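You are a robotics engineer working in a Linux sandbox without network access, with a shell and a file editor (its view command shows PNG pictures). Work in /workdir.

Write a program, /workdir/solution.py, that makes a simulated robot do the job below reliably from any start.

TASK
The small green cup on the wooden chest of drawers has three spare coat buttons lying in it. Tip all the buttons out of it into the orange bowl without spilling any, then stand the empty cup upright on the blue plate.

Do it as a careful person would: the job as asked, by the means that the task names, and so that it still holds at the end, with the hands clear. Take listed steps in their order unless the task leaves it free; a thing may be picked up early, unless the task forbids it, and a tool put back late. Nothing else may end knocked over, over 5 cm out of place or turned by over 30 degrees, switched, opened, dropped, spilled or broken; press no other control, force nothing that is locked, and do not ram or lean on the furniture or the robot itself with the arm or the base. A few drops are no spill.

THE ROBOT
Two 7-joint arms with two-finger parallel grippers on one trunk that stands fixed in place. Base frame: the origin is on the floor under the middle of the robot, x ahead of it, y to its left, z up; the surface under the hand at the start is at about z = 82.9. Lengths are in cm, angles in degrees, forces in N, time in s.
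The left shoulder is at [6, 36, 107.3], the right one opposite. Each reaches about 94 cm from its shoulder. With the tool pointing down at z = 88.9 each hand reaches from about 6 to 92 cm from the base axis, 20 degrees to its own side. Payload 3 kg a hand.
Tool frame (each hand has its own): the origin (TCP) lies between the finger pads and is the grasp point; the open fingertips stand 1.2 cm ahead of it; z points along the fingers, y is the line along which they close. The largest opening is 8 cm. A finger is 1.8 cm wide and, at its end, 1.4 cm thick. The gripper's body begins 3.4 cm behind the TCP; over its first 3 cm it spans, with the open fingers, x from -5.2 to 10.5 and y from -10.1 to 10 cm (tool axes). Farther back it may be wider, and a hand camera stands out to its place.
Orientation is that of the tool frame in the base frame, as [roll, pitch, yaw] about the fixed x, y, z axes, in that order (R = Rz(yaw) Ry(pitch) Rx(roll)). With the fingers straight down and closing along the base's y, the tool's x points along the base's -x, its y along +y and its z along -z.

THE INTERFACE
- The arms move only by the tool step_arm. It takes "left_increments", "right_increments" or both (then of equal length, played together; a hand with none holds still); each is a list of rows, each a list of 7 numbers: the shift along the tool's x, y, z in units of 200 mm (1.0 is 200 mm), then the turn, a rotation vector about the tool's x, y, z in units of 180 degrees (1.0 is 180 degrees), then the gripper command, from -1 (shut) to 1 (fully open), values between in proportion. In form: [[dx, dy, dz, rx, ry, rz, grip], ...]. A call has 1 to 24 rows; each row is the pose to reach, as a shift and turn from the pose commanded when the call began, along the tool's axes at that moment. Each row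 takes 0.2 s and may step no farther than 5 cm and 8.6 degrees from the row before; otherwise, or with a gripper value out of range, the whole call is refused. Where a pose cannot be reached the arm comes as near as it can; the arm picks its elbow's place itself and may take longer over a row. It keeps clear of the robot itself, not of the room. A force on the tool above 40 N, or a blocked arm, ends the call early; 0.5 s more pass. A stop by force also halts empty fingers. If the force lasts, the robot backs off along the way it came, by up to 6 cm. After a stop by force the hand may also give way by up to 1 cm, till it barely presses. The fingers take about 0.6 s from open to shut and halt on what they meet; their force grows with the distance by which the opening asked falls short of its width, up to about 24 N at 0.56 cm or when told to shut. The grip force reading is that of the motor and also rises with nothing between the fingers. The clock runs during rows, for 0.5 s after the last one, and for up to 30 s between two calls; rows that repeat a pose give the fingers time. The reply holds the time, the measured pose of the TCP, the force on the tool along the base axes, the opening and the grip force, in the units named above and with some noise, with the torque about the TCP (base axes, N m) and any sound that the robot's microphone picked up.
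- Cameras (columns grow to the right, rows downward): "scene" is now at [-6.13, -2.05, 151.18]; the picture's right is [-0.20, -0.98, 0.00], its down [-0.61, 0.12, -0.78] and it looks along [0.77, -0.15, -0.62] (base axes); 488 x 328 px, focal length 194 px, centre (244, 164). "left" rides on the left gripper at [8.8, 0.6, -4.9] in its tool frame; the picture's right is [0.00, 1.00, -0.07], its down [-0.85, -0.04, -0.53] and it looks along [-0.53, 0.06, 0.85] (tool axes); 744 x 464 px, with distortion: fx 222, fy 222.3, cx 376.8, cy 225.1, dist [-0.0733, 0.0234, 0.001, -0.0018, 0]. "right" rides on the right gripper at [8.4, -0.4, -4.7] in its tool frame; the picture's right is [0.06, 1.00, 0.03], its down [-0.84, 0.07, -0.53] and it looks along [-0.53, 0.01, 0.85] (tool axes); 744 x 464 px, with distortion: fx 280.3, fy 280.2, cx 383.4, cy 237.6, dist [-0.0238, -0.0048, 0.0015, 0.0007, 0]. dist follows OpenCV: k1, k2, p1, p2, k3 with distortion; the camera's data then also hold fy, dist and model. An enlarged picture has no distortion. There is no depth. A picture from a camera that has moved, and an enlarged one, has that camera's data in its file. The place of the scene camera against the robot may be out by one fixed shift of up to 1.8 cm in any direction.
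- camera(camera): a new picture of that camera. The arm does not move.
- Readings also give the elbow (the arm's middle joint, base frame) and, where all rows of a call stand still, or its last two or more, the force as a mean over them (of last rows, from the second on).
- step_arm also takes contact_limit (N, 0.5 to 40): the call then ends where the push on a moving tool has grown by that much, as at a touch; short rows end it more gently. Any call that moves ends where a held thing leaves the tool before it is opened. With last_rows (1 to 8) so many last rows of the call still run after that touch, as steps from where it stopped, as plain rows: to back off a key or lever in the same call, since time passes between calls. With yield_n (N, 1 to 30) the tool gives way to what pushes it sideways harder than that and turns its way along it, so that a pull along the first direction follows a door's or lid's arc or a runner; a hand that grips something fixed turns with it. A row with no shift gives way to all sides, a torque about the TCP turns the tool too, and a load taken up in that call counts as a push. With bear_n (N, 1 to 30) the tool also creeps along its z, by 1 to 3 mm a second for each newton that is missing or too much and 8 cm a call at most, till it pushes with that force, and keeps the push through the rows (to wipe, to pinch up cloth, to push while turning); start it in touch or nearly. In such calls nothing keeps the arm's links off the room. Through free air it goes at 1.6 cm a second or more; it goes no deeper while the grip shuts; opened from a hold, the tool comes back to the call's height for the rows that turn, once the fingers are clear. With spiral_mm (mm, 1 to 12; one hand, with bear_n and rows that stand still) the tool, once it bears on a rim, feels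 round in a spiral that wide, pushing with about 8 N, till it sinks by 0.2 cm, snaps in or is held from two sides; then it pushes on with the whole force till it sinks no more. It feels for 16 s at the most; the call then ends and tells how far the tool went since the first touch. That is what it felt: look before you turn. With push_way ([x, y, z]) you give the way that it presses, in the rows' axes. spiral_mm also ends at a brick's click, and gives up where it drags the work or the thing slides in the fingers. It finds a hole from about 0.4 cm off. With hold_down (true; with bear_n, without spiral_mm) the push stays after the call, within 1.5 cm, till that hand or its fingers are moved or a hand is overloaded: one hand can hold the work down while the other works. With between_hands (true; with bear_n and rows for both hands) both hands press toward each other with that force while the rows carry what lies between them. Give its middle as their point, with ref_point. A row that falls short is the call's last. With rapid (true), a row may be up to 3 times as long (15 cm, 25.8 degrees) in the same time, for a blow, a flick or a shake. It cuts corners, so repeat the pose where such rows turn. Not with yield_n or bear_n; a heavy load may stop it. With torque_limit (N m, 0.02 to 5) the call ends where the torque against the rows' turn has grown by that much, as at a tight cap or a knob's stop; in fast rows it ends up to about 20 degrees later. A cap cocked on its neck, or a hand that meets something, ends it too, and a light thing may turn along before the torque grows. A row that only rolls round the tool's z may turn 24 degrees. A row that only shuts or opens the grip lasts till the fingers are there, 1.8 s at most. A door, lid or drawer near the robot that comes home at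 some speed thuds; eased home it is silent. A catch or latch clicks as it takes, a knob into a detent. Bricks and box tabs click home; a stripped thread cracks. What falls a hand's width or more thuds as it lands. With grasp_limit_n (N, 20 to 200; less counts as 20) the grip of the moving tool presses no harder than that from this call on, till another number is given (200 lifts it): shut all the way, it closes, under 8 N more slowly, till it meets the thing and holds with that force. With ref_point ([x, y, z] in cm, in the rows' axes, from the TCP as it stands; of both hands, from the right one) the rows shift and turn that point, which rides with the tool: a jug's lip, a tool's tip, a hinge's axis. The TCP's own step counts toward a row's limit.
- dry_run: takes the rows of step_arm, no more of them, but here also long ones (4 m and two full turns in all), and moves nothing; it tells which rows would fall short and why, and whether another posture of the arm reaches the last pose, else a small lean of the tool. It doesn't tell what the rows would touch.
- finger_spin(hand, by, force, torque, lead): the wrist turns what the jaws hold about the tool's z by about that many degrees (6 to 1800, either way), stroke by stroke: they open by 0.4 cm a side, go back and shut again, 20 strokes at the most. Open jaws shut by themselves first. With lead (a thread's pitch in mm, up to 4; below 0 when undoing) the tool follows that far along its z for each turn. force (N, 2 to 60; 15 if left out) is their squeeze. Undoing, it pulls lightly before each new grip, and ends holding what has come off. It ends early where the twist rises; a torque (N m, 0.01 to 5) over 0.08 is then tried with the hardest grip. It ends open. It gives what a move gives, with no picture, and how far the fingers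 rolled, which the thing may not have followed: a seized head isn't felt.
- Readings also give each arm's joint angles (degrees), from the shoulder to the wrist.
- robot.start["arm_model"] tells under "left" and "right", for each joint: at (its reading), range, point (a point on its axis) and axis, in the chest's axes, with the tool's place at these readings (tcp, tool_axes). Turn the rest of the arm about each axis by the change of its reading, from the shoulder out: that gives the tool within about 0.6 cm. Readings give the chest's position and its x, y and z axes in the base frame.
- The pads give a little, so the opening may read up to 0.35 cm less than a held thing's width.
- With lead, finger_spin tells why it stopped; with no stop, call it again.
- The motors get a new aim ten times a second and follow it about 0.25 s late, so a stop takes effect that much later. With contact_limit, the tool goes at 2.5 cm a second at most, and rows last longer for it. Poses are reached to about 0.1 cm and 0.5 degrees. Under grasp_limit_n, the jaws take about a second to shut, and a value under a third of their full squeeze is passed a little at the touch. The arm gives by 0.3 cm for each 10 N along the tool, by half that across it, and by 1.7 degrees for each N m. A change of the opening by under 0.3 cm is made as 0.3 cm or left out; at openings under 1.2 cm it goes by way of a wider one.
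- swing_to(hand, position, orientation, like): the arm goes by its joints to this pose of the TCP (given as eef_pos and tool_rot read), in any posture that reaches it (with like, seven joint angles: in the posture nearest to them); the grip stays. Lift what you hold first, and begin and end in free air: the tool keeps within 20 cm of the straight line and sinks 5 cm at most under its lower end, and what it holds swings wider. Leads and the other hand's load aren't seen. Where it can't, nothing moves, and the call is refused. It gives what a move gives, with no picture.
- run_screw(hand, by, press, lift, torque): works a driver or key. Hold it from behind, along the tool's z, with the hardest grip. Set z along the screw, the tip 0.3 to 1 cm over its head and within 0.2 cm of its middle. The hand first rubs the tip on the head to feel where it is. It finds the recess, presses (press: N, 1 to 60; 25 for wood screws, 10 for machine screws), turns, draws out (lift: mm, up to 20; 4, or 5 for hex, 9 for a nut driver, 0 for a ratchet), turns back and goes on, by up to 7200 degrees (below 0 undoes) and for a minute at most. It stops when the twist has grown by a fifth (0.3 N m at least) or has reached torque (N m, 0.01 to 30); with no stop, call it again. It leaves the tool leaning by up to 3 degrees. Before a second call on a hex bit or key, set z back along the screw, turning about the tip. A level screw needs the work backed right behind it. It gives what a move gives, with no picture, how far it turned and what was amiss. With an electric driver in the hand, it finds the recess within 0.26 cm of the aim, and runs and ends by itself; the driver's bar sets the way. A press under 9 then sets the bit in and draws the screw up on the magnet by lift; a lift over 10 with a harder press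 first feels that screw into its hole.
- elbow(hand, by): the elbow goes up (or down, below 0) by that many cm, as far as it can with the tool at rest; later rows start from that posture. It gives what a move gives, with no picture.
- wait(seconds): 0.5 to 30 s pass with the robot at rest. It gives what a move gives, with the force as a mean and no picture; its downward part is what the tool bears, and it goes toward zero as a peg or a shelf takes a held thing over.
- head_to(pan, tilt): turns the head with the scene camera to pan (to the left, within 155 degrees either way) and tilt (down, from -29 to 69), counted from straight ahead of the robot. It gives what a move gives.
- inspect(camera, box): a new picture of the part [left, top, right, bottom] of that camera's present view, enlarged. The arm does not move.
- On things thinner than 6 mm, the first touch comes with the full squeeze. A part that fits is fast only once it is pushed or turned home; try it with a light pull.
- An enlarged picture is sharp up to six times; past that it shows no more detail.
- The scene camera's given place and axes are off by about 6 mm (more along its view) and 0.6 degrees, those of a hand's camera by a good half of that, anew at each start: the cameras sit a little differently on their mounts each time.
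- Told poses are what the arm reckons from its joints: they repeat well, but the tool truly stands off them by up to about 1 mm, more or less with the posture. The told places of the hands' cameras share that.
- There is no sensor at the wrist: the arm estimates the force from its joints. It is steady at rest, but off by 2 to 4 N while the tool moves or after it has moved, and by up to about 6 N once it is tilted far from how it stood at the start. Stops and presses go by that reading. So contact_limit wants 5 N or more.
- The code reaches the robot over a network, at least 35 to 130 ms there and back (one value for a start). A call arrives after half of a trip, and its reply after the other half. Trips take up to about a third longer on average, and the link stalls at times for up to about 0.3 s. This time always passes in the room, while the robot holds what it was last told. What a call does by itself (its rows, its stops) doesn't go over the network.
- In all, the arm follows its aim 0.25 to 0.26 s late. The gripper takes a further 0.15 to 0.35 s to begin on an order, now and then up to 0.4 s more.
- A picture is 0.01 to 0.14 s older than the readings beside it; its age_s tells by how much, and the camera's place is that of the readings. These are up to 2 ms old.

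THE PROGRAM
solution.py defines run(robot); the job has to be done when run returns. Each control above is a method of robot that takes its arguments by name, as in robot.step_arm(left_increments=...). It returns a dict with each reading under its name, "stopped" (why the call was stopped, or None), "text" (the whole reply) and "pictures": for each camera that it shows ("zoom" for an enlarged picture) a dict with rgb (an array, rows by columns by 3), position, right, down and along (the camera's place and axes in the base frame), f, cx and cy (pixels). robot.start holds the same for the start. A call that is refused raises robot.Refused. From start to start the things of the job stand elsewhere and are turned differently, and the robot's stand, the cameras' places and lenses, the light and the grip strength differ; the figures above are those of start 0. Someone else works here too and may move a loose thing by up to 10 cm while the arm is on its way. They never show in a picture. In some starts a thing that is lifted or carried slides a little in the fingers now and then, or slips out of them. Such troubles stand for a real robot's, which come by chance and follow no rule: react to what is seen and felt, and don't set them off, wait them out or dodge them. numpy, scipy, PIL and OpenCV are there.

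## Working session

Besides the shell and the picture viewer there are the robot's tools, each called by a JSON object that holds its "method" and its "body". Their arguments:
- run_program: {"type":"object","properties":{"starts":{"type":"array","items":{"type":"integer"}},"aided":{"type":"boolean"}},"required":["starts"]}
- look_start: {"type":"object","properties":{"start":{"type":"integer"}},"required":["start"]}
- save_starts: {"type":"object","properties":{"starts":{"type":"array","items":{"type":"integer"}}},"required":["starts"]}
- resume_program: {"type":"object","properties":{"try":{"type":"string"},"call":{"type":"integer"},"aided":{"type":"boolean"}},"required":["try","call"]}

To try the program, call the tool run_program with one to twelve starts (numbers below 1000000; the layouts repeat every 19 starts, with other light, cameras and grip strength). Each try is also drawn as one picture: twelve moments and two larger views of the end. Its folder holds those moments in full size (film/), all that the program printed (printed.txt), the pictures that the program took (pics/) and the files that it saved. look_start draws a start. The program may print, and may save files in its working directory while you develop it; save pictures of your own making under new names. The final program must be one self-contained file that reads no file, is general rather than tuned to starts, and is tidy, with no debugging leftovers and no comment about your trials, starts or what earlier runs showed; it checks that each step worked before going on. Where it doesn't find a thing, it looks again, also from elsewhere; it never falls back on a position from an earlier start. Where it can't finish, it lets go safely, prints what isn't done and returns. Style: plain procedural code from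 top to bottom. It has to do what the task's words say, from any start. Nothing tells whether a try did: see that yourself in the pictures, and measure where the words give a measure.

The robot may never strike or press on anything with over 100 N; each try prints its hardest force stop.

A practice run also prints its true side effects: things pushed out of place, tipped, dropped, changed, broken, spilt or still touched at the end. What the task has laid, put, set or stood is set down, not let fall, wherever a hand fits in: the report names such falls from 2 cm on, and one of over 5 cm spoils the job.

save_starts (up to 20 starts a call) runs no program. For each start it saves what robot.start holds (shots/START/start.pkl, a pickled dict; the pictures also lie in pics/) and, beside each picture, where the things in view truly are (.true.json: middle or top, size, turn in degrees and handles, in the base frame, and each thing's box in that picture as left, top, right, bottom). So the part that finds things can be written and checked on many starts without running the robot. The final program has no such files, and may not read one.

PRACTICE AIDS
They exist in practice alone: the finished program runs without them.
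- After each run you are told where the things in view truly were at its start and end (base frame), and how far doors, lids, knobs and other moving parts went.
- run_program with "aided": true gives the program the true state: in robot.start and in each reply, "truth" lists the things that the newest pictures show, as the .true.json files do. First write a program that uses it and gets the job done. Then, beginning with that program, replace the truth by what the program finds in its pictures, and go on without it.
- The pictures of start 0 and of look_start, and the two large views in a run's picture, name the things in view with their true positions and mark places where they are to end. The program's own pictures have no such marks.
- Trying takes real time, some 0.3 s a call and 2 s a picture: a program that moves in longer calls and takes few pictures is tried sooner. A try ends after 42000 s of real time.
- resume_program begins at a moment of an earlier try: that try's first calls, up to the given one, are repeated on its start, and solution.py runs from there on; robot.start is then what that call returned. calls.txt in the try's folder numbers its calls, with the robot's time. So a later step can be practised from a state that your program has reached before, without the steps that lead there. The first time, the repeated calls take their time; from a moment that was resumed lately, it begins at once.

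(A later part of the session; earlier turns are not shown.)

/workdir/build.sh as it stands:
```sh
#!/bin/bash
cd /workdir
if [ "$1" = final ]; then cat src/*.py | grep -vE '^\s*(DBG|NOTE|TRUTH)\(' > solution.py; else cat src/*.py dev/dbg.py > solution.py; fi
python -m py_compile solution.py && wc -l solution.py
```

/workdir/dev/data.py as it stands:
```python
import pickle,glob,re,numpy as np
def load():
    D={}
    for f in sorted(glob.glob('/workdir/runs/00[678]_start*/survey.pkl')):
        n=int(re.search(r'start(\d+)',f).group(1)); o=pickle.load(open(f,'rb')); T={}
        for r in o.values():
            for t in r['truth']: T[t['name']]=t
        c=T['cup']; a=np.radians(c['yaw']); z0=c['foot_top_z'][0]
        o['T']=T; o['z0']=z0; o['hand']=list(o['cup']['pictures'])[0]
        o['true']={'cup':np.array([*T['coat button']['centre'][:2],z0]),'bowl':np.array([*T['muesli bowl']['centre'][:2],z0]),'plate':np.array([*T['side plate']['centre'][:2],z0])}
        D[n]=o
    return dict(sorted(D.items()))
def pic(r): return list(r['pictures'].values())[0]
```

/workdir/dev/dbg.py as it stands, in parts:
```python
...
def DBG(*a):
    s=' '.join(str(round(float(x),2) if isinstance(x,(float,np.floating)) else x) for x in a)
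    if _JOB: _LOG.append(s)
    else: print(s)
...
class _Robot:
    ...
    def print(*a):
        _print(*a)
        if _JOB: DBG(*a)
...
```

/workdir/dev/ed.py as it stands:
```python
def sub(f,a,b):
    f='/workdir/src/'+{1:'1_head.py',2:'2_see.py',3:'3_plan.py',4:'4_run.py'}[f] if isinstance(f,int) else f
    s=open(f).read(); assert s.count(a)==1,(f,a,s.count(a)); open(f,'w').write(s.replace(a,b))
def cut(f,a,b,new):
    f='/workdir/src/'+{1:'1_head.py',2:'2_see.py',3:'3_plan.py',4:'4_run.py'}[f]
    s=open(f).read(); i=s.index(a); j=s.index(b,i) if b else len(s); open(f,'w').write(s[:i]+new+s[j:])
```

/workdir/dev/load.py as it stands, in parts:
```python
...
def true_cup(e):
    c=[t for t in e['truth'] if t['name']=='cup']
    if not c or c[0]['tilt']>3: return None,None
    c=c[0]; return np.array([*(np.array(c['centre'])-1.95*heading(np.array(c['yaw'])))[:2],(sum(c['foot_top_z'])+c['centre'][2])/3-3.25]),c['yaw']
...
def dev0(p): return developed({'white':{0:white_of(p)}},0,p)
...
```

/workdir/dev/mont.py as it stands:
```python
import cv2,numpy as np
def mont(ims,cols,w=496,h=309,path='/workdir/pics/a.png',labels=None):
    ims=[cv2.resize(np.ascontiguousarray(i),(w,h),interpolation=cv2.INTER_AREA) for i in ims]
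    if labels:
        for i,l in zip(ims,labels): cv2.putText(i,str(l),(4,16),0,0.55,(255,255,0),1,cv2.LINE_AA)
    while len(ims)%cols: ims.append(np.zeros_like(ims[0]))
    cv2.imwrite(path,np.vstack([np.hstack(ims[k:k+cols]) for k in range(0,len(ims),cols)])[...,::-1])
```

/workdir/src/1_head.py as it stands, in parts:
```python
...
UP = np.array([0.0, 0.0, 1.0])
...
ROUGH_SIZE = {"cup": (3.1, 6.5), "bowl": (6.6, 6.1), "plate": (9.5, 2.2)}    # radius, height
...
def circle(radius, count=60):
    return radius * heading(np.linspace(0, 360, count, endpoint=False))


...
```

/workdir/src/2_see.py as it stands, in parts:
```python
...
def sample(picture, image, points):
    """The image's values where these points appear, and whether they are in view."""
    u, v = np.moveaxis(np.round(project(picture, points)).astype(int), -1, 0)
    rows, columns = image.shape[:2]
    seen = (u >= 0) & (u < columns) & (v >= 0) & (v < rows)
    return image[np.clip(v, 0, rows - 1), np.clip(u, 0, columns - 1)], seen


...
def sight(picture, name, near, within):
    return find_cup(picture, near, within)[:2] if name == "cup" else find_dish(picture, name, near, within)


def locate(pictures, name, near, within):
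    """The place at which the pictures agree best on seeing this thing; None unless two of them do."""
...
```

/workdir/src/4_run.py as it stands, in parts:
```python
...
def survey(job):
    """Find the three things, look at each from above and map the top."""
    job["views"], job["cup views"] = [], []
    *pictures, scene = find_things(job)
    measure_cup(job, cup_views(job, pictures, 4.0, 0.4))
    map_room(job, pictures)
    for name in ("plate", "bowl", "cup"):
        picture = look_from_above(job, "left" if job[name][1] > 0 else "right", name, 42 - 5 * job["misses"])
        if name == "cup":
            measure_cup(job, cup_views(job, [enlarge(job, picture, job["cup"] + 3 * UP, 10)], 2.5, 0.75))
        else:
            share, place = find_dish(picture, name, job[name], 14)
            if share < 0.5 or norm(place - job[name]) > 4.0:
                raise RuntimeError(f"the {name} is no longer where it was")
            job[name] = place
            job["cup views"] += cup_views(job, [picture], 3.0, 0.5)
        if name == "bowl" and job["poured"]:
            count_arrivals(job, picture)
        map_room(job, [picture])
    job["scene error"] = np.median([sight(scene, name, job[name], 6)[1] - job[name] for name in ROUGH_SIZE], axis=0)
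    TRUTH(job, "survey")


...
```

```bash
cd /workdir/dev; cat > t25.py <<'EOF'
from load import *
R=[]
for n in range(int(sys.argv[1]),int(sys.argv[2])):
    st=pickle.load(open(f'/workdir/shots/{n}/start.pkl','rb')); T={}
    for cam in st['pictures']:
        for t in json.load(open(f'/workdir/shots/{n}/pics/000_{cam}.true.json'))['things']: T[t['name']]=t
    c,_=true_cup({'truth':list(T.values())}); true={'cup':c,'bowl':np.array(T['muesli bowl']['centre']),'plate':np.array(T['side plate']['centre'])}
    P=[dict(dev0(st['pictures'][cam]),camera=cam) for cam in('left','right','scene')]
    err=[]; sh=[]
    for name in ROUGH_SIZE:
        p=locate(P,name,np.array([70,0,83.]),90); err.append(99 if p is None else norm((p-true[name])[:2]))
        sh.append([sight(q,name,np.r_[true[name][:2],83],6)[0] for q in P])
    col=[]
    for q in P[:2]:
        v,s=sample(q,q['green'],c+circle(2.2)+5*UP); col.append(np.percentile(v,80) if s.all() else np.nan)
        v,s=sample(q,q['red']+q['yellow'],true['plate']+circle(6)); col.append(np.median(v) if s.all() else np.nan)
    R.append([n,*err,*np.ravel(sh),*col])
np.save(f'/tmp/r{sys.argv[1]}.npy',np.array(R))
EOF
export OMP_NUM_THREADS=1 OPENBLAS_NUM_THREADS=1; (python t25.py 6000 6040 & python t25.py 6040 6080; wait); python - <<'EOF'
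import numpy as np
np.set_printoptions(precision=2,suppress=True,linewidth=200)
R=np.r_[np.load('/tmp/r6000.npy'),np.load('/tmp/r6040.npy')]
names=['cup err','bowl err','plate err']+[f'{a} {b}' for a in('cup','bowl','plate') for b in 'LRS']+['green L','plate warm L','green R','plate warm R']
for i,nm in enumerate(names,1):
    sgn=-1 if 'err' in nm or 'warm' in nm else 1
    o=np.argsort(sgn*R[:,i])[:5]; print(nm,[(int(R[k,0]),round(float(R[k,i]),2)) for k in o],'median',np.nanmedian(R[:,i]).round(2))
EOF
```

```text
cup err [(6045, 1.52), (6042, 1.43), (6001, 1.34), (6012, 1.28), (6003, 1.24)] median 0.56
bowl err [(6063, 2.06), (6018, 1.82), (6045, 1.74), (6054, 1.69), (6025, 1.66)] median 0.6
plate err [(6050, 2.16), (6045, 2.15), (6069, 2.05), (6063, 1.88), (6017, 1.82)] median 0.83
cup L [(6020, 0.85), (6064, 0.86), (6008, 0.87), (6041, 0.88), (6068, 0.88)] median 0.96
cup R [(6076, 0.67), (6057, 0.7), (6038, 0.75), (6021, 0.76), (6059, 0.78)] median 0.95
cup S [(6020, 0.82), (6039, 0.82), (6058, 0.85), (6008, 0.85), (6077, 0.89)] median 1.0
bowl L [(6035, 0.5), (6054, 0.52), (6016, 0.62), (6073, 0.62), (6048, 0.65)] median 1.0
bowl R [(6054, 0.48), (6035, 0.52), (6016, 0.58), (6073, 0.6), (6042, 0.71)] median 1.0
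bowl S [(6073, 0.46), (6035, 0.48), (6054, 0.5), (6016, 0.52), (6063, 0.62)] median 1.0
plate L [(6063, 0.23), (6025, 0.5), (6044, 0.65), (6053, 0.85), (6058, 0.85)] median 1.0
plate R [(6018, 0.9), (6007, 0.96), (6025, 0.96), (6045, 0.96), (6050, 0.96)] median 1.0
plate S [(6066, 0.38), (6009, 0.4), (6057, 0.5), (6026, 0.52), (6039, 0.54)] median 0.96
green L [(6023, 0.85), (6029, 0.85), (6072, 0.86), (6042, 0.87), (6040, 0.88)] median 0.96
plate warm L [(6048, -0.54), (6028, -0.56), (6029, -0.56), (6026, -0.57), (6007, -0.58)] median -0.68
green R [(6043, 0.85), (6026, 0.86), (6033, 0.87), (6042, 0.87), (6036, 0.87)] median 0.95
plate warm R [(6018, -0.58), (6007, -0.58), (6060, -0.59), (6026, -0.59), (6002, -0.59)] median -0.69
```

```bash
cd /workdir && cat > /tmp/e.py <<'EOF'
import sys; sys.path.insert(0,'dev')
from ed import *
sub(4,'''job[name], 14)
            if share < 0.5''','''job[name], 14)
            DBG("  dish", name, share, norm(place - job[name]))
            if share < 0.5''')
EOF
python /tmp/e.py; ./build.sh
```

```text
1265 solution.py
```

{"method": "run_program", "body": {"starts": [5000,6035,6054,6073,6063,6025,6045,6076,6057,6020,6018,6050], "aided": true}}

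```text
start 5000: the program ran to its end; ended at 88 s after 60 calls; force stops 0; side effects: hall cup tipped; hall cup was dropped, not set down; picture: runs/027_start5000/film.png
truly, at the start (base frame, cm): cup middle [82.3, 13.4, 84.8], turned 86.0 degrees; muesli bowl middle [80.7, -1.6, 84.6], turned -98.0 degrees; side plate middle [86.2, -23.1, 82.7], turned -15.0 degrees; earphone case middle [66.0, 36.1, 82.5], turned 175.0 degrees; hand cream bottle middle [74.6, 34.4, 86.2], turned -160.0 degrees
truly, at the end (base frame, cm): cup middle [78.0, 15.2, 83.9], turned 48.0 degrees; muesli bowl middle [80.6, -1.7, 84.6], turned -98.0 degrees; side plate middle [86.2, -23.1, 82.7], turned -15.0 degrees; earphone case middle [66.0, 36.1, 82.5], turned 175.0 degrees
truly, parts that move: top left pine drawer slides from 0 (shut) to 314 (open) mm: 0 at the start, 0 to 0 on the way, 0 at the end
Trouble: the cup is not between the fingers
Trouble: no upright cup shows where it was seen before
Trouble: no upright cup shows where it was seen before
Trouble: no upright cup shows where it was seen before
Not done: the buttons have not been tipped into the bowl.
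Not done: standing the cup on the plate.

start 6035: the program ran to its end; ended at 106 s after 80 calls; force stops 0; side effects: none; picture: runs/027_start6035/film.png
truly, at the start (base frame, cm): cup middle [75.9, 4.2, 85.3], turned 106.0 degrees; muesli bowl middle [91.6, -17.2, 85.1], turned 174.0 degrees; side plate middle [61.8, -24.7, 83.1], turned 81.0 degrees; hand cream bottle middle [75.6, 18.8, 87.2], turned 120.0 degrees; earphone case middle [68.1, 29.1, 83.0], turned 110.0 degrees
truly, at the end (base frame, cm): cup middle [61.1, -25.7, 85.8], turned -163.0 degrees; muesli bowl middle [91.6, -17.2, 85.1], turned 174.0 degrees; side plate middle [61.8, -24.7, 83.1], turned 81.0 degrees; hall table lamp middle [74.4, -64.4, 114.6], turned -164.0 degrees
truly, parts that move: top left pine drawer slides from 0 (shut) to 314 (open) mm: 0 at the start, 0 to 0 on the way, 0 at the end; top right pine drawer slides from 0 (shut) to 314 (open) mm: 0 at the start, 0 to 0 on the way, 0 at the end
Done: all 3 buttons lie in the bowl.
Done: the cup stands upright on the plate.

start 6054: the program ran to its end; ended at 114 s after 82 calls; force stops 0; side effects: none; picture: runs/027_start6054/film.png
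truly, at the start (base frame, cm): cup middle [75.9, 4.2, 85.3], turned 106.0 degrees; muesli bowl middle [91.6, -17.2, 85.1], turned 174.0 degrees; side plate middle [61.8, -24.7, 83.1], turned 81.0 degrees; hand cream bottle middle [75.6, 18.8, 87.2], turned 120.0 degrees
truly, at the end (base frame, cm): cup middle [61.2, -24.4, 85.8], turned 135.0 degrees; muesli bowl middle [91.6, -17.2, 85.1], turned 174.0 degrees; side plate middle [61.8, -24.7, 83.1], turned 81.0 degrees; hall table lamp middle [74.4, -64.4, 114.6], turned -164.0 degrees
truly, parts that move: top left pine drawer slides from 0 (shut) to 314 (open) mm: 0 at the start, 0 to 0 on the way, 0 at the end; top right pine drawer slides from 0 (shut) to 314 (open) mm: 0 at the start, 0 to 0 on the way, 0 at the end
Done: all 3 buttons lie in the bowl.
Done: the cup stands upright on the plate.

start 6073: the program ran to its end; ended at 104 s after 74 calls; force stops 0; side effects: none; picture: runs/027_start6073/film.png
truly, at the start (base frame, cm): cup middle [75.9, 4.2, 85.3], turned 106.0 degrees; muesli bowl middle [91.6, -17.1, 85.1], turned 174.0 degrees; coat button middle [76.5, 2.4, 83.9], turned 86.0 degrees; side plate middle [61.8, -24.7, 83.1], turned 81.0 degrees; hall table lamp middle [74.4, -64.4, 114.6], turned -164.0 degrees; hand cream bottle middle [75.6, 18.8, 87.2], turned 120.0 degrees
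truly, at the end (base frame, cm): cup middle [61.0, -25.1, 85.8], turned -178.0 degrees; muesli bowl middle [91.6, -17.1, 85.1], turned 174.0 degrees; side plate middle [61.8, -24.7, 83.1], turned 81.0 degrees; hall table lamp middle [74.4, -64.4, 114.6], turned -164.0 degrees
truly, parts that move: top left pine drawer slides from 0 (shut) to 314 (open) mm: 0 at the start, 0 to 0 on the way, 0 at the end; top right pine drawer slides from 0 (shut) to 314 (open) mm: 0 at the start, 0 to 0 on the way, 0 at the end
Done: all 3 buttons lie in the bowl.
Done: the cup stands upright on the plate.

start 6063: the program ran to its end; ended at 93 s after 73 calls; force stops 0; side effects: none; picture: runs/027_start6063/film.png
truly, at the start (base frame, cm): cup middle [71.9, -29.1, 85.2], turned 140.0 degrees; muesli bowl middle [73.8, -53.2, 85.0], turned -46.0 degrees; side plate middle [53.0, -67.0, 83.1], turned -107.0 degrees; earphone case middle [79.1, -8.2, 82.9], turned 102.0 degrees; hand cream bottle middle [78.3, -20.4, 86.8], turned 144.0 degrees
truly, at the end (base frame, cm): cup middle [52.0, -65.7, 85.7], turned 117.0 degrees; muesli bowl middle [73.8, -53.2, 85.0], turned -46.0 degrees; coat button middle [75.1, -53.0, 82.8], turned 112.0 degrees; coat button middle [73.0, -54.9, 82.8], turned -11.0 degrees; side plate middle [53.0, -67.0, 83.1], turned -107.0 degrees
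truly, parts that move: top left pine drawer slides from 0 (shut) to 314 (open) mm: 0 at the start, 0 to 0 on the way, 0 at the end; top right pine drawer slides from 0 (shut) to 314 (open) mm: 0 at the start, 0 to 0 on the way, 0 at the end
Done: all 3 buttons lie in the bowl.
Done: the cup stands upright on the plate.

start 6025: the program ran to its end; ended at 88 s after 72 calls; force stops 0; side effects: none; picture: runs/027_start6025/film.png
truly, at the start (base frame, cm): cup middle [71.9, -29.1, 85.2], turned 140.0 degrees; muesli bowl middle [73.8, -53.2, 85.0], turned -46.0 degrees; side plate middle [53.0, -67.0, 83.1], turned -107.0 degrees
truly, at the end (base frame, cm): cup middle [53.0, -65.6, 85.7], turned 43.0 degrees; muesli bowl middle [73.8, -53.2, 85.0], turned -46.0 degrees; coat button middle [75.5, -54.3, 82.8], turned -142.0 degrees; coat button middle [73.5, -52.7, 82.8], turned -47.0 degrees; coat button middle [75.4, -51.4, 82.9], turned 166.0 degrees; side plate middle [53.0, -67.0, 83.1], turned -107.0 degrees
truly, parts that move: top left pine drawer slides from 0 (shut) to 314 (open) mm: 0 at the start, 0 to 0 on the way, 0 at the end; top right pine drawer slides from 0 (shut) to 314 (open) mm: 0 at the start, 0 to 0 on the way, 0 at the end
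Done: all 3 buttons lie in the bowl.
Done: the cup stands upright on the plate.

start 6045: the program ran to its end; ended at 206 s after 151 calls; force stops 1, the hardest at 40 N; side effects: none; picture: runs/027_start6045/film.png
truly, at the start (base frame, cm): cup middle [82.3, 13.4, 84.8], turned 86.0 degrees; muesli bowl middle [80.7, -1.5, 84.6], turned -98.0 degrees; side plate middle [86.2, -23.0, 82.7], turned -15.0 degrees; hall table lamp middle [91.7, -50.2, 114.1], turned 159.0 degrees; earphone case middle [66.0, 36.2, 82.5], turned 175.0 degrees; hand cream bottle middle [74.6, 34.5, 86.2], turned -160.0 degrees
truly, at the end (base frame, cm): cup middle [88.1, -22.4, 85.3], turned 4.0 degrees; muesli bowl middle [80.7, -1.5, 84.6], turned -98.0 degrees; coat button middle [82.4, -3.6, 82.6], turned -25.0 degrees; side plate middle [86.2, -23.0, 82.7], turned -15.0 degrees; earphone case middle [66.0, 36.2, 82.5], turned 175.0 degrees
truly, parts that move: top left pine drawer slides from 0 (shut) to 314 (open) mm: 0 at the start, 0 to 0 on the way, 0 at the end; top right pine drawer slides from 0 (shut) to 314 (open) mm: 47.6 at the start, 47.6 to 47.6 on the way, 47.6 at the end
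Trouble: the hand touched something on its way down to the cup
Trouble: the hand touched something on its way down to the cup
Done: all 3 buttons lie in the bowl.
Done: the cup stands upright on the plate.

start 6076: the program ran to its end; ended at 200 s after 132 calls; force stops 0; side effects: none; picture: runs/027_start6076/film.png
truly, at the start (base frame, cm): cup middle [81.2, 19.5, 85.5], turned 20.0 degrees; muesli bowl middle [77.8, 6.0, 85.3], turned -180.0 degrees; coat button middle [79.5, 18.8, 84.1], turned 0.0 degrees; side plate middle [89.6, -20.0, 83.4], turned 42.0 degrees; hand cream bottle middle [75.4, 35.1, 87.7], turned 151.0 degrees; hall table lamp middle [92.8, -50.7, 114.8], turned 163.0 degrees; earphone case middle [68.9, 40.7, 83.2], turned 114.0 degrees
truly, at the end (base frame, cm): cup middle [90.5, -19.8, 86.0], turned 29.0 degrees; muesli bowl middle [77.8, 6.0, 85.3], turned -180.0 degrees; coat button middle [78.1, 7.2, 83.1], turned 111.0 degrees; coat button middle [77.4, 4.6, 83.1], turned 28.0 degrees; coat button middle [75.7, 7.4, 83.1], turned -87.0 degrees; side plate middle [89.6, -20.0, 83.4], turned 42.0 degrees
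truly, parts that move: top left pine drawer slides from 0 (shut) to 314 (open) mm: 0 at the start, 0 to 0 on the way, 0 at the end; top right pine drawer slides from 0 (shut) to 314 (open) mm: 0 at the start, 0 to 0 on the way, 0 at the end
Done: all 3 buttons lie in the bowl.
Done: the cup stands upright on the plate.

start 6057: the program ran to its end; ended at 160 s after 119 calls; force stops 0; side effects: none; picture: runs/027_start6057/film.png
truly, at the start (base frame, cm): cup middle [81.2, 19.5, 85.5], turned 20.0 degrees; muesli bowl middle [77.8, 6.0, 85.3], turned -180.0 degrees; side plate middle [89.6, -20.0, 83.4], turned 42.0 degrees; hand cream bottle middle [75.4, 35.1, 87.7], turned 151.0 degrees; earphone case middle [68.9, 40.7, 83.2], turned 114.0 degrees; hall table lamp middle [92.8, -50.7, 114.8], turned 163.0 degrees
truly, at the end (base frame, cm): cup middle [91.4, -19.6, 86.0], turned -2.0 degrees; muesli bowl middle [77.8, 6.0, 85.3], turned -180.0 degrees; coat button middle [76.8, 7.6, 83.1], turned 76.0 degrees; coat button middle [78.8, 6.4, 83.1], turned -153.0 degrees; coat button middle [75.6, 7.2, 83.5], turned 45.0 degrees; side plate middle [89.6, -20.0, 83.4], turned 42.0 degrees; earphone case middle [68.9, 40.7, 83.2], turned 114.0 degrees
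truly, parts that move: top left pine drawer slides from 0 (shut) to 314 (open) mm: 0 at the start, 0 to 0 on the way, 0 at the end; top right pine drawer slides from 0 (shut) to 314 (open) mm: 0 at the start, 0 to 0 on the way, 0 at the end
Done: all 3 buttons lie in the bowl.
Done: the cup stands upright on the plate.

start 6020: the program ran to its end; ended at 203 s after 135 calls; force stops 0; side effects: none; picture: runs/027_start6020/film.png
truly, at the start (base frame, cm): cup middle [85.9, 36.0, 85.2], turned 117.0 degrees; muesli bowl middle [78.1, 11.1, 85.0], turned -131.0 degrees; side plate middle [87.0, -24.6, 83.1], turned -21.0 degrees; hand cream bottle middle [74.5, 27.4, 86.9], turned 140.0 degrees; earphone case middle [71.3, 42.4, 85.4], turned 110.0 degrees
truly, at the end (base frame, cm): cup middle [87.2, -23.8, 85.7], turned 72.0 degrees; muesli bowl middle [78.1, 11.1, 85.0], turned -131.0 degrees; coat button middle [80.4, 11.6, 82.8], turned 42.0 degrees; coat button middle [76.5, 11.9, 82.8], turned 83.0 degrees; coat button middle [76.7, 12.6, 83.3], turned -124.0 degrees; side plate middle [87.0, -24.6, 83.1], turned -21.0 degrees; earphone case middle [71.3, 42.4, 85.4], turned 110.0 degrees
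truly, parts that move: top left pine drawer slides from 0 (shut) to 314 (open) mm: 45 at the start, 45 to 45 on the way, 45 at the end; top right pine drawer slides from 0 (shut) to 314 (open) mm: 38.2 at the start, 38.2 to 38.2 on the way, 38.2 at the end
Trouble: the cup has slid in the fingers
Done: all 3 buttons lie in the bowl.
Done: the cup stands upright on the plate.

start 6018: the program ran to its end; ended at 97 s after 72 calls; force stops 0; side effects: none; picture: runs/027_start6018/film.png
truly, at the start (base frame, cm): cup middle [68.4, 16.4, 85.0], turned 80.0 degrees; muesli bowl middle [87.6, -5.6, 84.8], turned -130.0 degrees; coat button middle [68.0, 14.6, 83.6], turned 60.0 degrees; side plate middle [70.1, -22.6, 82.8], turned -162.0 degrees; hand cream bottle middle [81.1, 24.0, 86.5], turned 151.0 degrees; earphone case middle [70.4, 33.4, 83.7], turned 141.0 degrees; hall table lamp middle [86.3, -63.7, 114.3], turned -166.0 degrees
truly, at the end (base frame, cm): cup middle [70.3, -21.5, 85.5], turned 104.0 degrees; muesli bowl middle [87.6, -5.6, 84.8], turned -130.0 degrees; side plate middle [70.1, -22.6, 82.8], turned -162.0 degrees
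truly, parts that move: top left pine drawer slides from 0 (shut) to 314 (open) mm: 39.1 at the start, 39.1 to 39.1 on the way, 39.1 at the end; top right pine drawer slides from 0 (shut) to 314 (open) mm: 0 at the start, 0 to 0 on the way, 0 at the end
Done: all 3 buttons lie in the bowl.
Done: the cup stands upright on the plate.

start 6050: the program ran to its end; ended at 155 s after 102 calls; force stops 0; side effects: none; picture: runs/027_start6050/film.png
truly, at the start (base frame, cm): cup middle [79.0, 19.9, 84.8], turned -173.0 degrees; muesli bowl middle [64.2, 8.2, 84.6], turned -159.0 degrees; side plate middle [85.3, -19.3, 82.7], turned -92.0 degrees; hand cream bottle middle [69.9, 27.3, 86.6], turned -160.0 degrees; earphone case middle [63.3, 41.7, 82.5], turned 1.0 degrees
truly, at the end (base frame, cm): cup middle [86.8, -18.0, 85.3], turned 2.0 degrees; muesli bowl middle [64.2, 8.2, 84.6], turned -159.0 degrees; coat button middle [65.2, 10.3, 82.4], turned 164.0 degrees; coat button middle [63.3, 6.2, 82.4], turned -163.0 degrees; coat button middle [62.7, 10.0, 82.4], turned -18.0 degrees; side plate middle [85.3, -19.3, 82.7], turned -92.0 degrees; earphone case middle [63.3, 41.7, 82.5], turned 1.0 degrees; hand cream bottle middle [69.9, 27.3, 86.6], turned -160.0 degrees
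truly, parts that move: top left pine drawer slides from 0 (shut) to 314 (open) mm: 0 at the start, 0 to 0 on the way, 0 at the end; top right pine drawer slides from 0 (shut) to 314 (open) mm: 0 at the start, 0 to 0 on the way, 0 at the end
Done: all 3 buttons lie in the bowl.
Done: the cup stands upright on the plate.
```

```bash
cd /workdir && python dev/summ.py 027 | cut -c1-330; grep -h "  dish" runs/027*/log.txt | sort -k3 -n | head -8; echo; sed -n '/^plan/,/^Trouble/p' runs/027_start5000/log.txt | head -40 | cut -c1-200; echo;  grep -B7 -A2 "Trouble" runs/027_start6045/log.txt | cut -c1-200; grep "err survey" runs/027_start6045/log.txt
```

```text
027_start5000 dq 5.0 
    L y-142.5 l43.0 c10.27 hov[0.04 0.36 0.09] s0.07 <<stopped (left hand): the held thing left the tool; the commanded pose is now the>> <Trouble: the cup is not between the fingers> <Trouble: no upright cup shows where it was seen before> <Trouble: no upright cup shows where it was seen before> <Trouble: no upright cup shows w
027_start6018 dq 3.0 
    R y22.5 l43.0 c7.2 hov[-0.01 0.1 0.07] s0.01 s0.06 <buttons 3> s0.09 touch0.55 <buttons 3>
027_start6020 dq 5.0 
    L y-240.0 l-20.0 c14.59 hov[0. 0.32 0.63] s0.01 s0.11 touch0.07 
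    R y0.0 l43.0 c6.77 hov[-0.22 0.21 0.36] s-1.87 <Trouble: the cup has slid in the fingers> s-1.88 touch-0.11 
    R y-30.0 l43.0 c7.57 hov[-0.2 0.41 0.46] s0.02 s0.04 thud107 thud113 <buttons 3> recheck plate left 0.0 0.48 2.78 s0.06 touch0.45 <buttons 3>
027_start6025 dq 6.0 
    R y-30.0 l43.0 c6.48 hov[-0.02 0.18 -0.05] s0.02 s0.15 thud106 <buttons 3> recheck plate left 0.0 0.38 3.49 s0.15 touch0.51 <buttons 3>
027_start6035 dq 4.0 
    R y-15.0 l43.0 c8.92 hov[-0.14 0.24 -0.08] s0.08 s0.01 thud107 <buttons 3> s0.06 touch0.57 <buttons 3>
027_start6045 dq 6.0 
    L y-142.5 l43.0 c10.32 hov[-0.02 0.43 -0.23] s0.13 s0.1 <buttons 3> s0.11 touch-0.01 <buttons 3> 
    R y-225.0 l-50.0 c2.55 hov[ 0.61 0.46 -1.2 ] <<stopped in row 13 (right hand): the force on the tool changed by as much as was >> <Trouble: the hand touched something on its way down to the cup> <buttons 3> 
    R y-225.0 l-50.0 c3.51 hov[ 0.48 0.52 -1.08] <<stopped in row 14 (right hand): the force on the tool changed by as much as was >> <Trouble: the hand touched something on its way down to the cup> <buttons 3> 
    R y-225.0 l-20.0 c4.46 hov[ 0.26 0.38 -0.73] <<stopped in row 14 (right hand): the force on the tool passed its limit at 40 N (>> s-0.07 s-0.17 touch0.8 <buttons 3>
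027_start6050 dq 4.0 
    L y-187.5 l0.0 c12.39 hov[-0.08 -0.06 -0.24] s0.23 s0.24 touch0.04 
    R y-45.0 l43.0 c7.82 hov[0. 0.22 0.33] s0.06 s0.03 <buttons 3> s0.05 touch0.44 <buttons 3>
027_start6054 dq 4.0 
    R y-15.0 l43.0 c8.15 hov[0.14 0.03 0.18] s0.15 s0.14 thud134 <buttons 3> <FOUND AGAIN plate [0.28 0.05 0.  ]> s0.41 touch0.48 <buttons 3>
027_start6057 dq 5.0 
    L y-127.5 l43.0 c11.98 hov[ 0.33 0.39 -0.13] s0.09 s0.1 thud106 <buttons 3> s0.02 touch-0.0 <buttons 3> 
    R y-135.0 l-50.0 c1.2 hov[0.18 0.27 0.24] s-0.07 s-0.07 touch0.34 <buttons 3>
027_start6063 dq 3.0 
    R y-30.0 l43.0 c5.99 hov[-0.15 -0.1 0.26] s0.01 s-0. <buttons 3> recheck plate left 0.0 0.19 5.07 s0. touch0.44 <buttons 3>
027_start6073 dq 4.0 
    R y0.0 l43.0 c7.86 hov[ 0.02 0.31 -0.06] s0.04 s0.05 <buttons 3> s0.09 touch0.54 <buttons 3>
027_start6076 dq 4.0 
    L y-142.5 l20.0 c11.34 hov[0.23 0.02 0.21] s0.05 s0.02 touch-0.02 
    R y15.0 l43.0 c7.23 hov[0.04 0.17 0.45] s0.09 s0.11 thud128 <buttons 3> <REFUSED> <FOUND AGAIN plate [-0.01  0.02  0.  ]> s0.1 touch0.53 <buttons 3>
  dish bowl 0.94 0.45
  dish bowl 0.94 0.81
  dish bowl 0.94 1.02
  dish bowl 0.94 1.77
  dish bowl 0.96 0.28
  dish bowl 0.96 0.41
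  dish bowl 0.96 0.64
  dish bowl 0.96 1.08

plan left yaw -142.5 lean 43.0 direct True cost 10.27
      t 22.0 l [82.37 12.02 92.24] w 8.0 0.0 F [-1.8 -0.4 -0.7] q [ 14  44   2  84  58  30 -87] dq 2.0 
      pic 7 camera left ['pick_up', 'handle_cup']
  cup sightings [(0.78, 0.61)]
  err hover cup [0.04 0.36 0.09] 0.0 0.96 bowl [0.09 0.19] plate [ 0.06 -0.06]
      t 24.1 l [82.11 12.   91.97] w 8.0 0.1 F [-1.6 -0.4 -0.9] q [ 14  44   3  84  58  30 -88] dq 3.0 
      t 27.5 l [82.06 11.96 87.08] w 8.0 0.0 F [ 0.7 -0.5 -1.4] q [ 12  49   5  82  60  27 -92] dq 5.0 
      t 29.2 l [82.06 11.95 87.08] w 6.32 26.2 F [ 0.6 -0.7 -1.2] q [ 12  49   5  82  60  27 -92] dq 5.0 
      pic 8 camera left ['pick_up', 'handle_cup']
held fit [(0.73, array([-0.05,  0.02, -0.4 ])), (0.71, array([-0.14, -0.04, -0.36])), (0.62, array([-0.18, -0.11, -0.35])), (0.56, array([-0.23, -0.14, -0.36]))]
      t 31.0 l [82.1  11.95 89.12] w 6.32 26.3 F [ 1.1 -1.8 -2.5] q [ 12  47   4  83  59  28 -90] dq 4.0 
      pic 9 camera left ['update_hold', 'check_hold']
held fit [(0.75, array([-0.17, -0.03,  0.07])), (0.71, array([-0.19, -0.07,  0.06])), (0.69, array([-0.2 , -0.12,  0.06])), (0.59, array([-0.2 , -0.18,  0.05]))]
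  slide [-0.17 -0.03  0.07]
  err held [-0.05  0.23  0.02] hold [0.16 0.12 5.45] lean 43.0
  pour cost 4.19
      t 32.9 l [82.02 11.31 95.68] w 2.16 0.1 F [-0.2 -1.8 -0.8] q [ 14  41   2  85  55  31 -84] dq 2.0 stopped (left hand): the held thing left the tool; the commanded pose is now the measured one
Trouble: the cup is not between the fingers

      t 91.7 l [ 45.96  40.05 120.6 ] w 7.99 0.1 F [0.9 0.  0. ] q [-10 -33  -1 133  14  74 -69] dq 2.0 
      t 95.0 r [73.08 11.05 91.37] w 7.99 0.1 F [ 2.4 -2.1  1.1] q [ 40  50   0  75 -66  41 -80] dq 0.0 
      pic 24 camera right ['pick_up', 'handle_cup']
  cup sightings [(0.97, 0.27)]
  err hover cup [ 0.61  0.46 -1.2 ] 0.0 0.95 bowl [-0.18  0.25] plate [0.15 0.31]
      t 97.3 r [73.35 10.94 90.02] w 7.99 0.0 F [ 0.8 -2.5  1.8] q [ 39  51  -1  75 -68  38 -79] dq 1.0 
      t 100.6 r [73.16 10.97 86.46] w 7.99 0.0 F [ 0.3 -0.7  1.9] q [ 40  55  -2  73 -70  37 -77] dq 2.0 stopped in row 13 (right hand): the force on the tool changed by as much as was asked; the comm
Trouble: the hand touched something on its way down to the cup
      t 102.1 r [73.2  11.01 91.97] w 7.99 0.2 F [ 0.  -0.4  1.3] q [ 39  49   0  76 -67  39 -81] dq 0.0 
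      t 105.3 r [ 45.94 -40.05 120.36] w 7.99 0.2 F [ 0.3 -0.9  1.2] q [ -9 -36  -1 136  11  69 -50] dq 1.0 
--
      t 123.3 l [ 46.03  40.02 120.61] w 7.99 0.1 F [ 0.7 -0.1 -0.7] q [-10 -33  -1 133  13  74 -68] dq 1.0 
      t 126.5 r [73.16 11.1  91.38] w 7.99 0.1 F [ 1.3 -2.1  2.6] q [ 40  50   0  74 -67  41 -80] dq 0.0 
      pic 33 camera right ['pick_up', 'handle_cup']
  cup sightings [(0.99, 0.24)]
  err hover cup [ 0.48  0.52 -1.08] -2.0 0.96 bowl [-0.1   0.15] plate [0.2  0.33]
      t 128.6 r [73.37 10.97 90.25] w 7.99 0.1 F [ 2.4 -2.6  2. ] q [ 40  52   0  74 -67  41 -79] dq 0.0 
      t 132.0 r [73.3  11.11 86.46] w 7.99 0.0 F [ 0.  -0.8  2.7] q [ 40  56  -1  72 -68  40 -77] dq 1.0 stopped in row 14 (right hand): the force on the tool changed by as much as was asked; the comm
Trouble: the hand touched something on its way down to the cup
      t 133.5 r [73.38 11.02 92.  ] w 7.99 0.0 F [ 1.4 -2.6  1.8] q [ 39  50   0  74 -66  42 -81] dq 0.0 
      t 136.7 r [ 46.01 -39.98 120.51] w 7.99 0.2 F [-0.2 -0.9  1.5] q [ -9 -35  -1 136  11  69 -50] dq 1.0 
  err survey cup [ 0.49  0.49 -1.29] -2.0 0.97 bowl [0.24 0.2 ] plate [0.36 0.22]
  err survey cup [ 0.45  0.43 -1.  ] -2.0 0.96 bowl [-0.18  0.25] plate [0.15 0.31]
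  err survey cup [ 0.38  0.44 -0.96] -2.0 0.97 bowl [-0.1   0.15] plate [0.2  0.33]
  err survey cup [ 0.37  0.44 -0.99] -2.0 0.96 bowl [-0.11  0.29] plate [0.18 0.33]
  err survey cup [ 0.84 -0.11 -0.52] 6.0 0.97 bowl [-0.03  0.17] plate [0.27 0.35]
```

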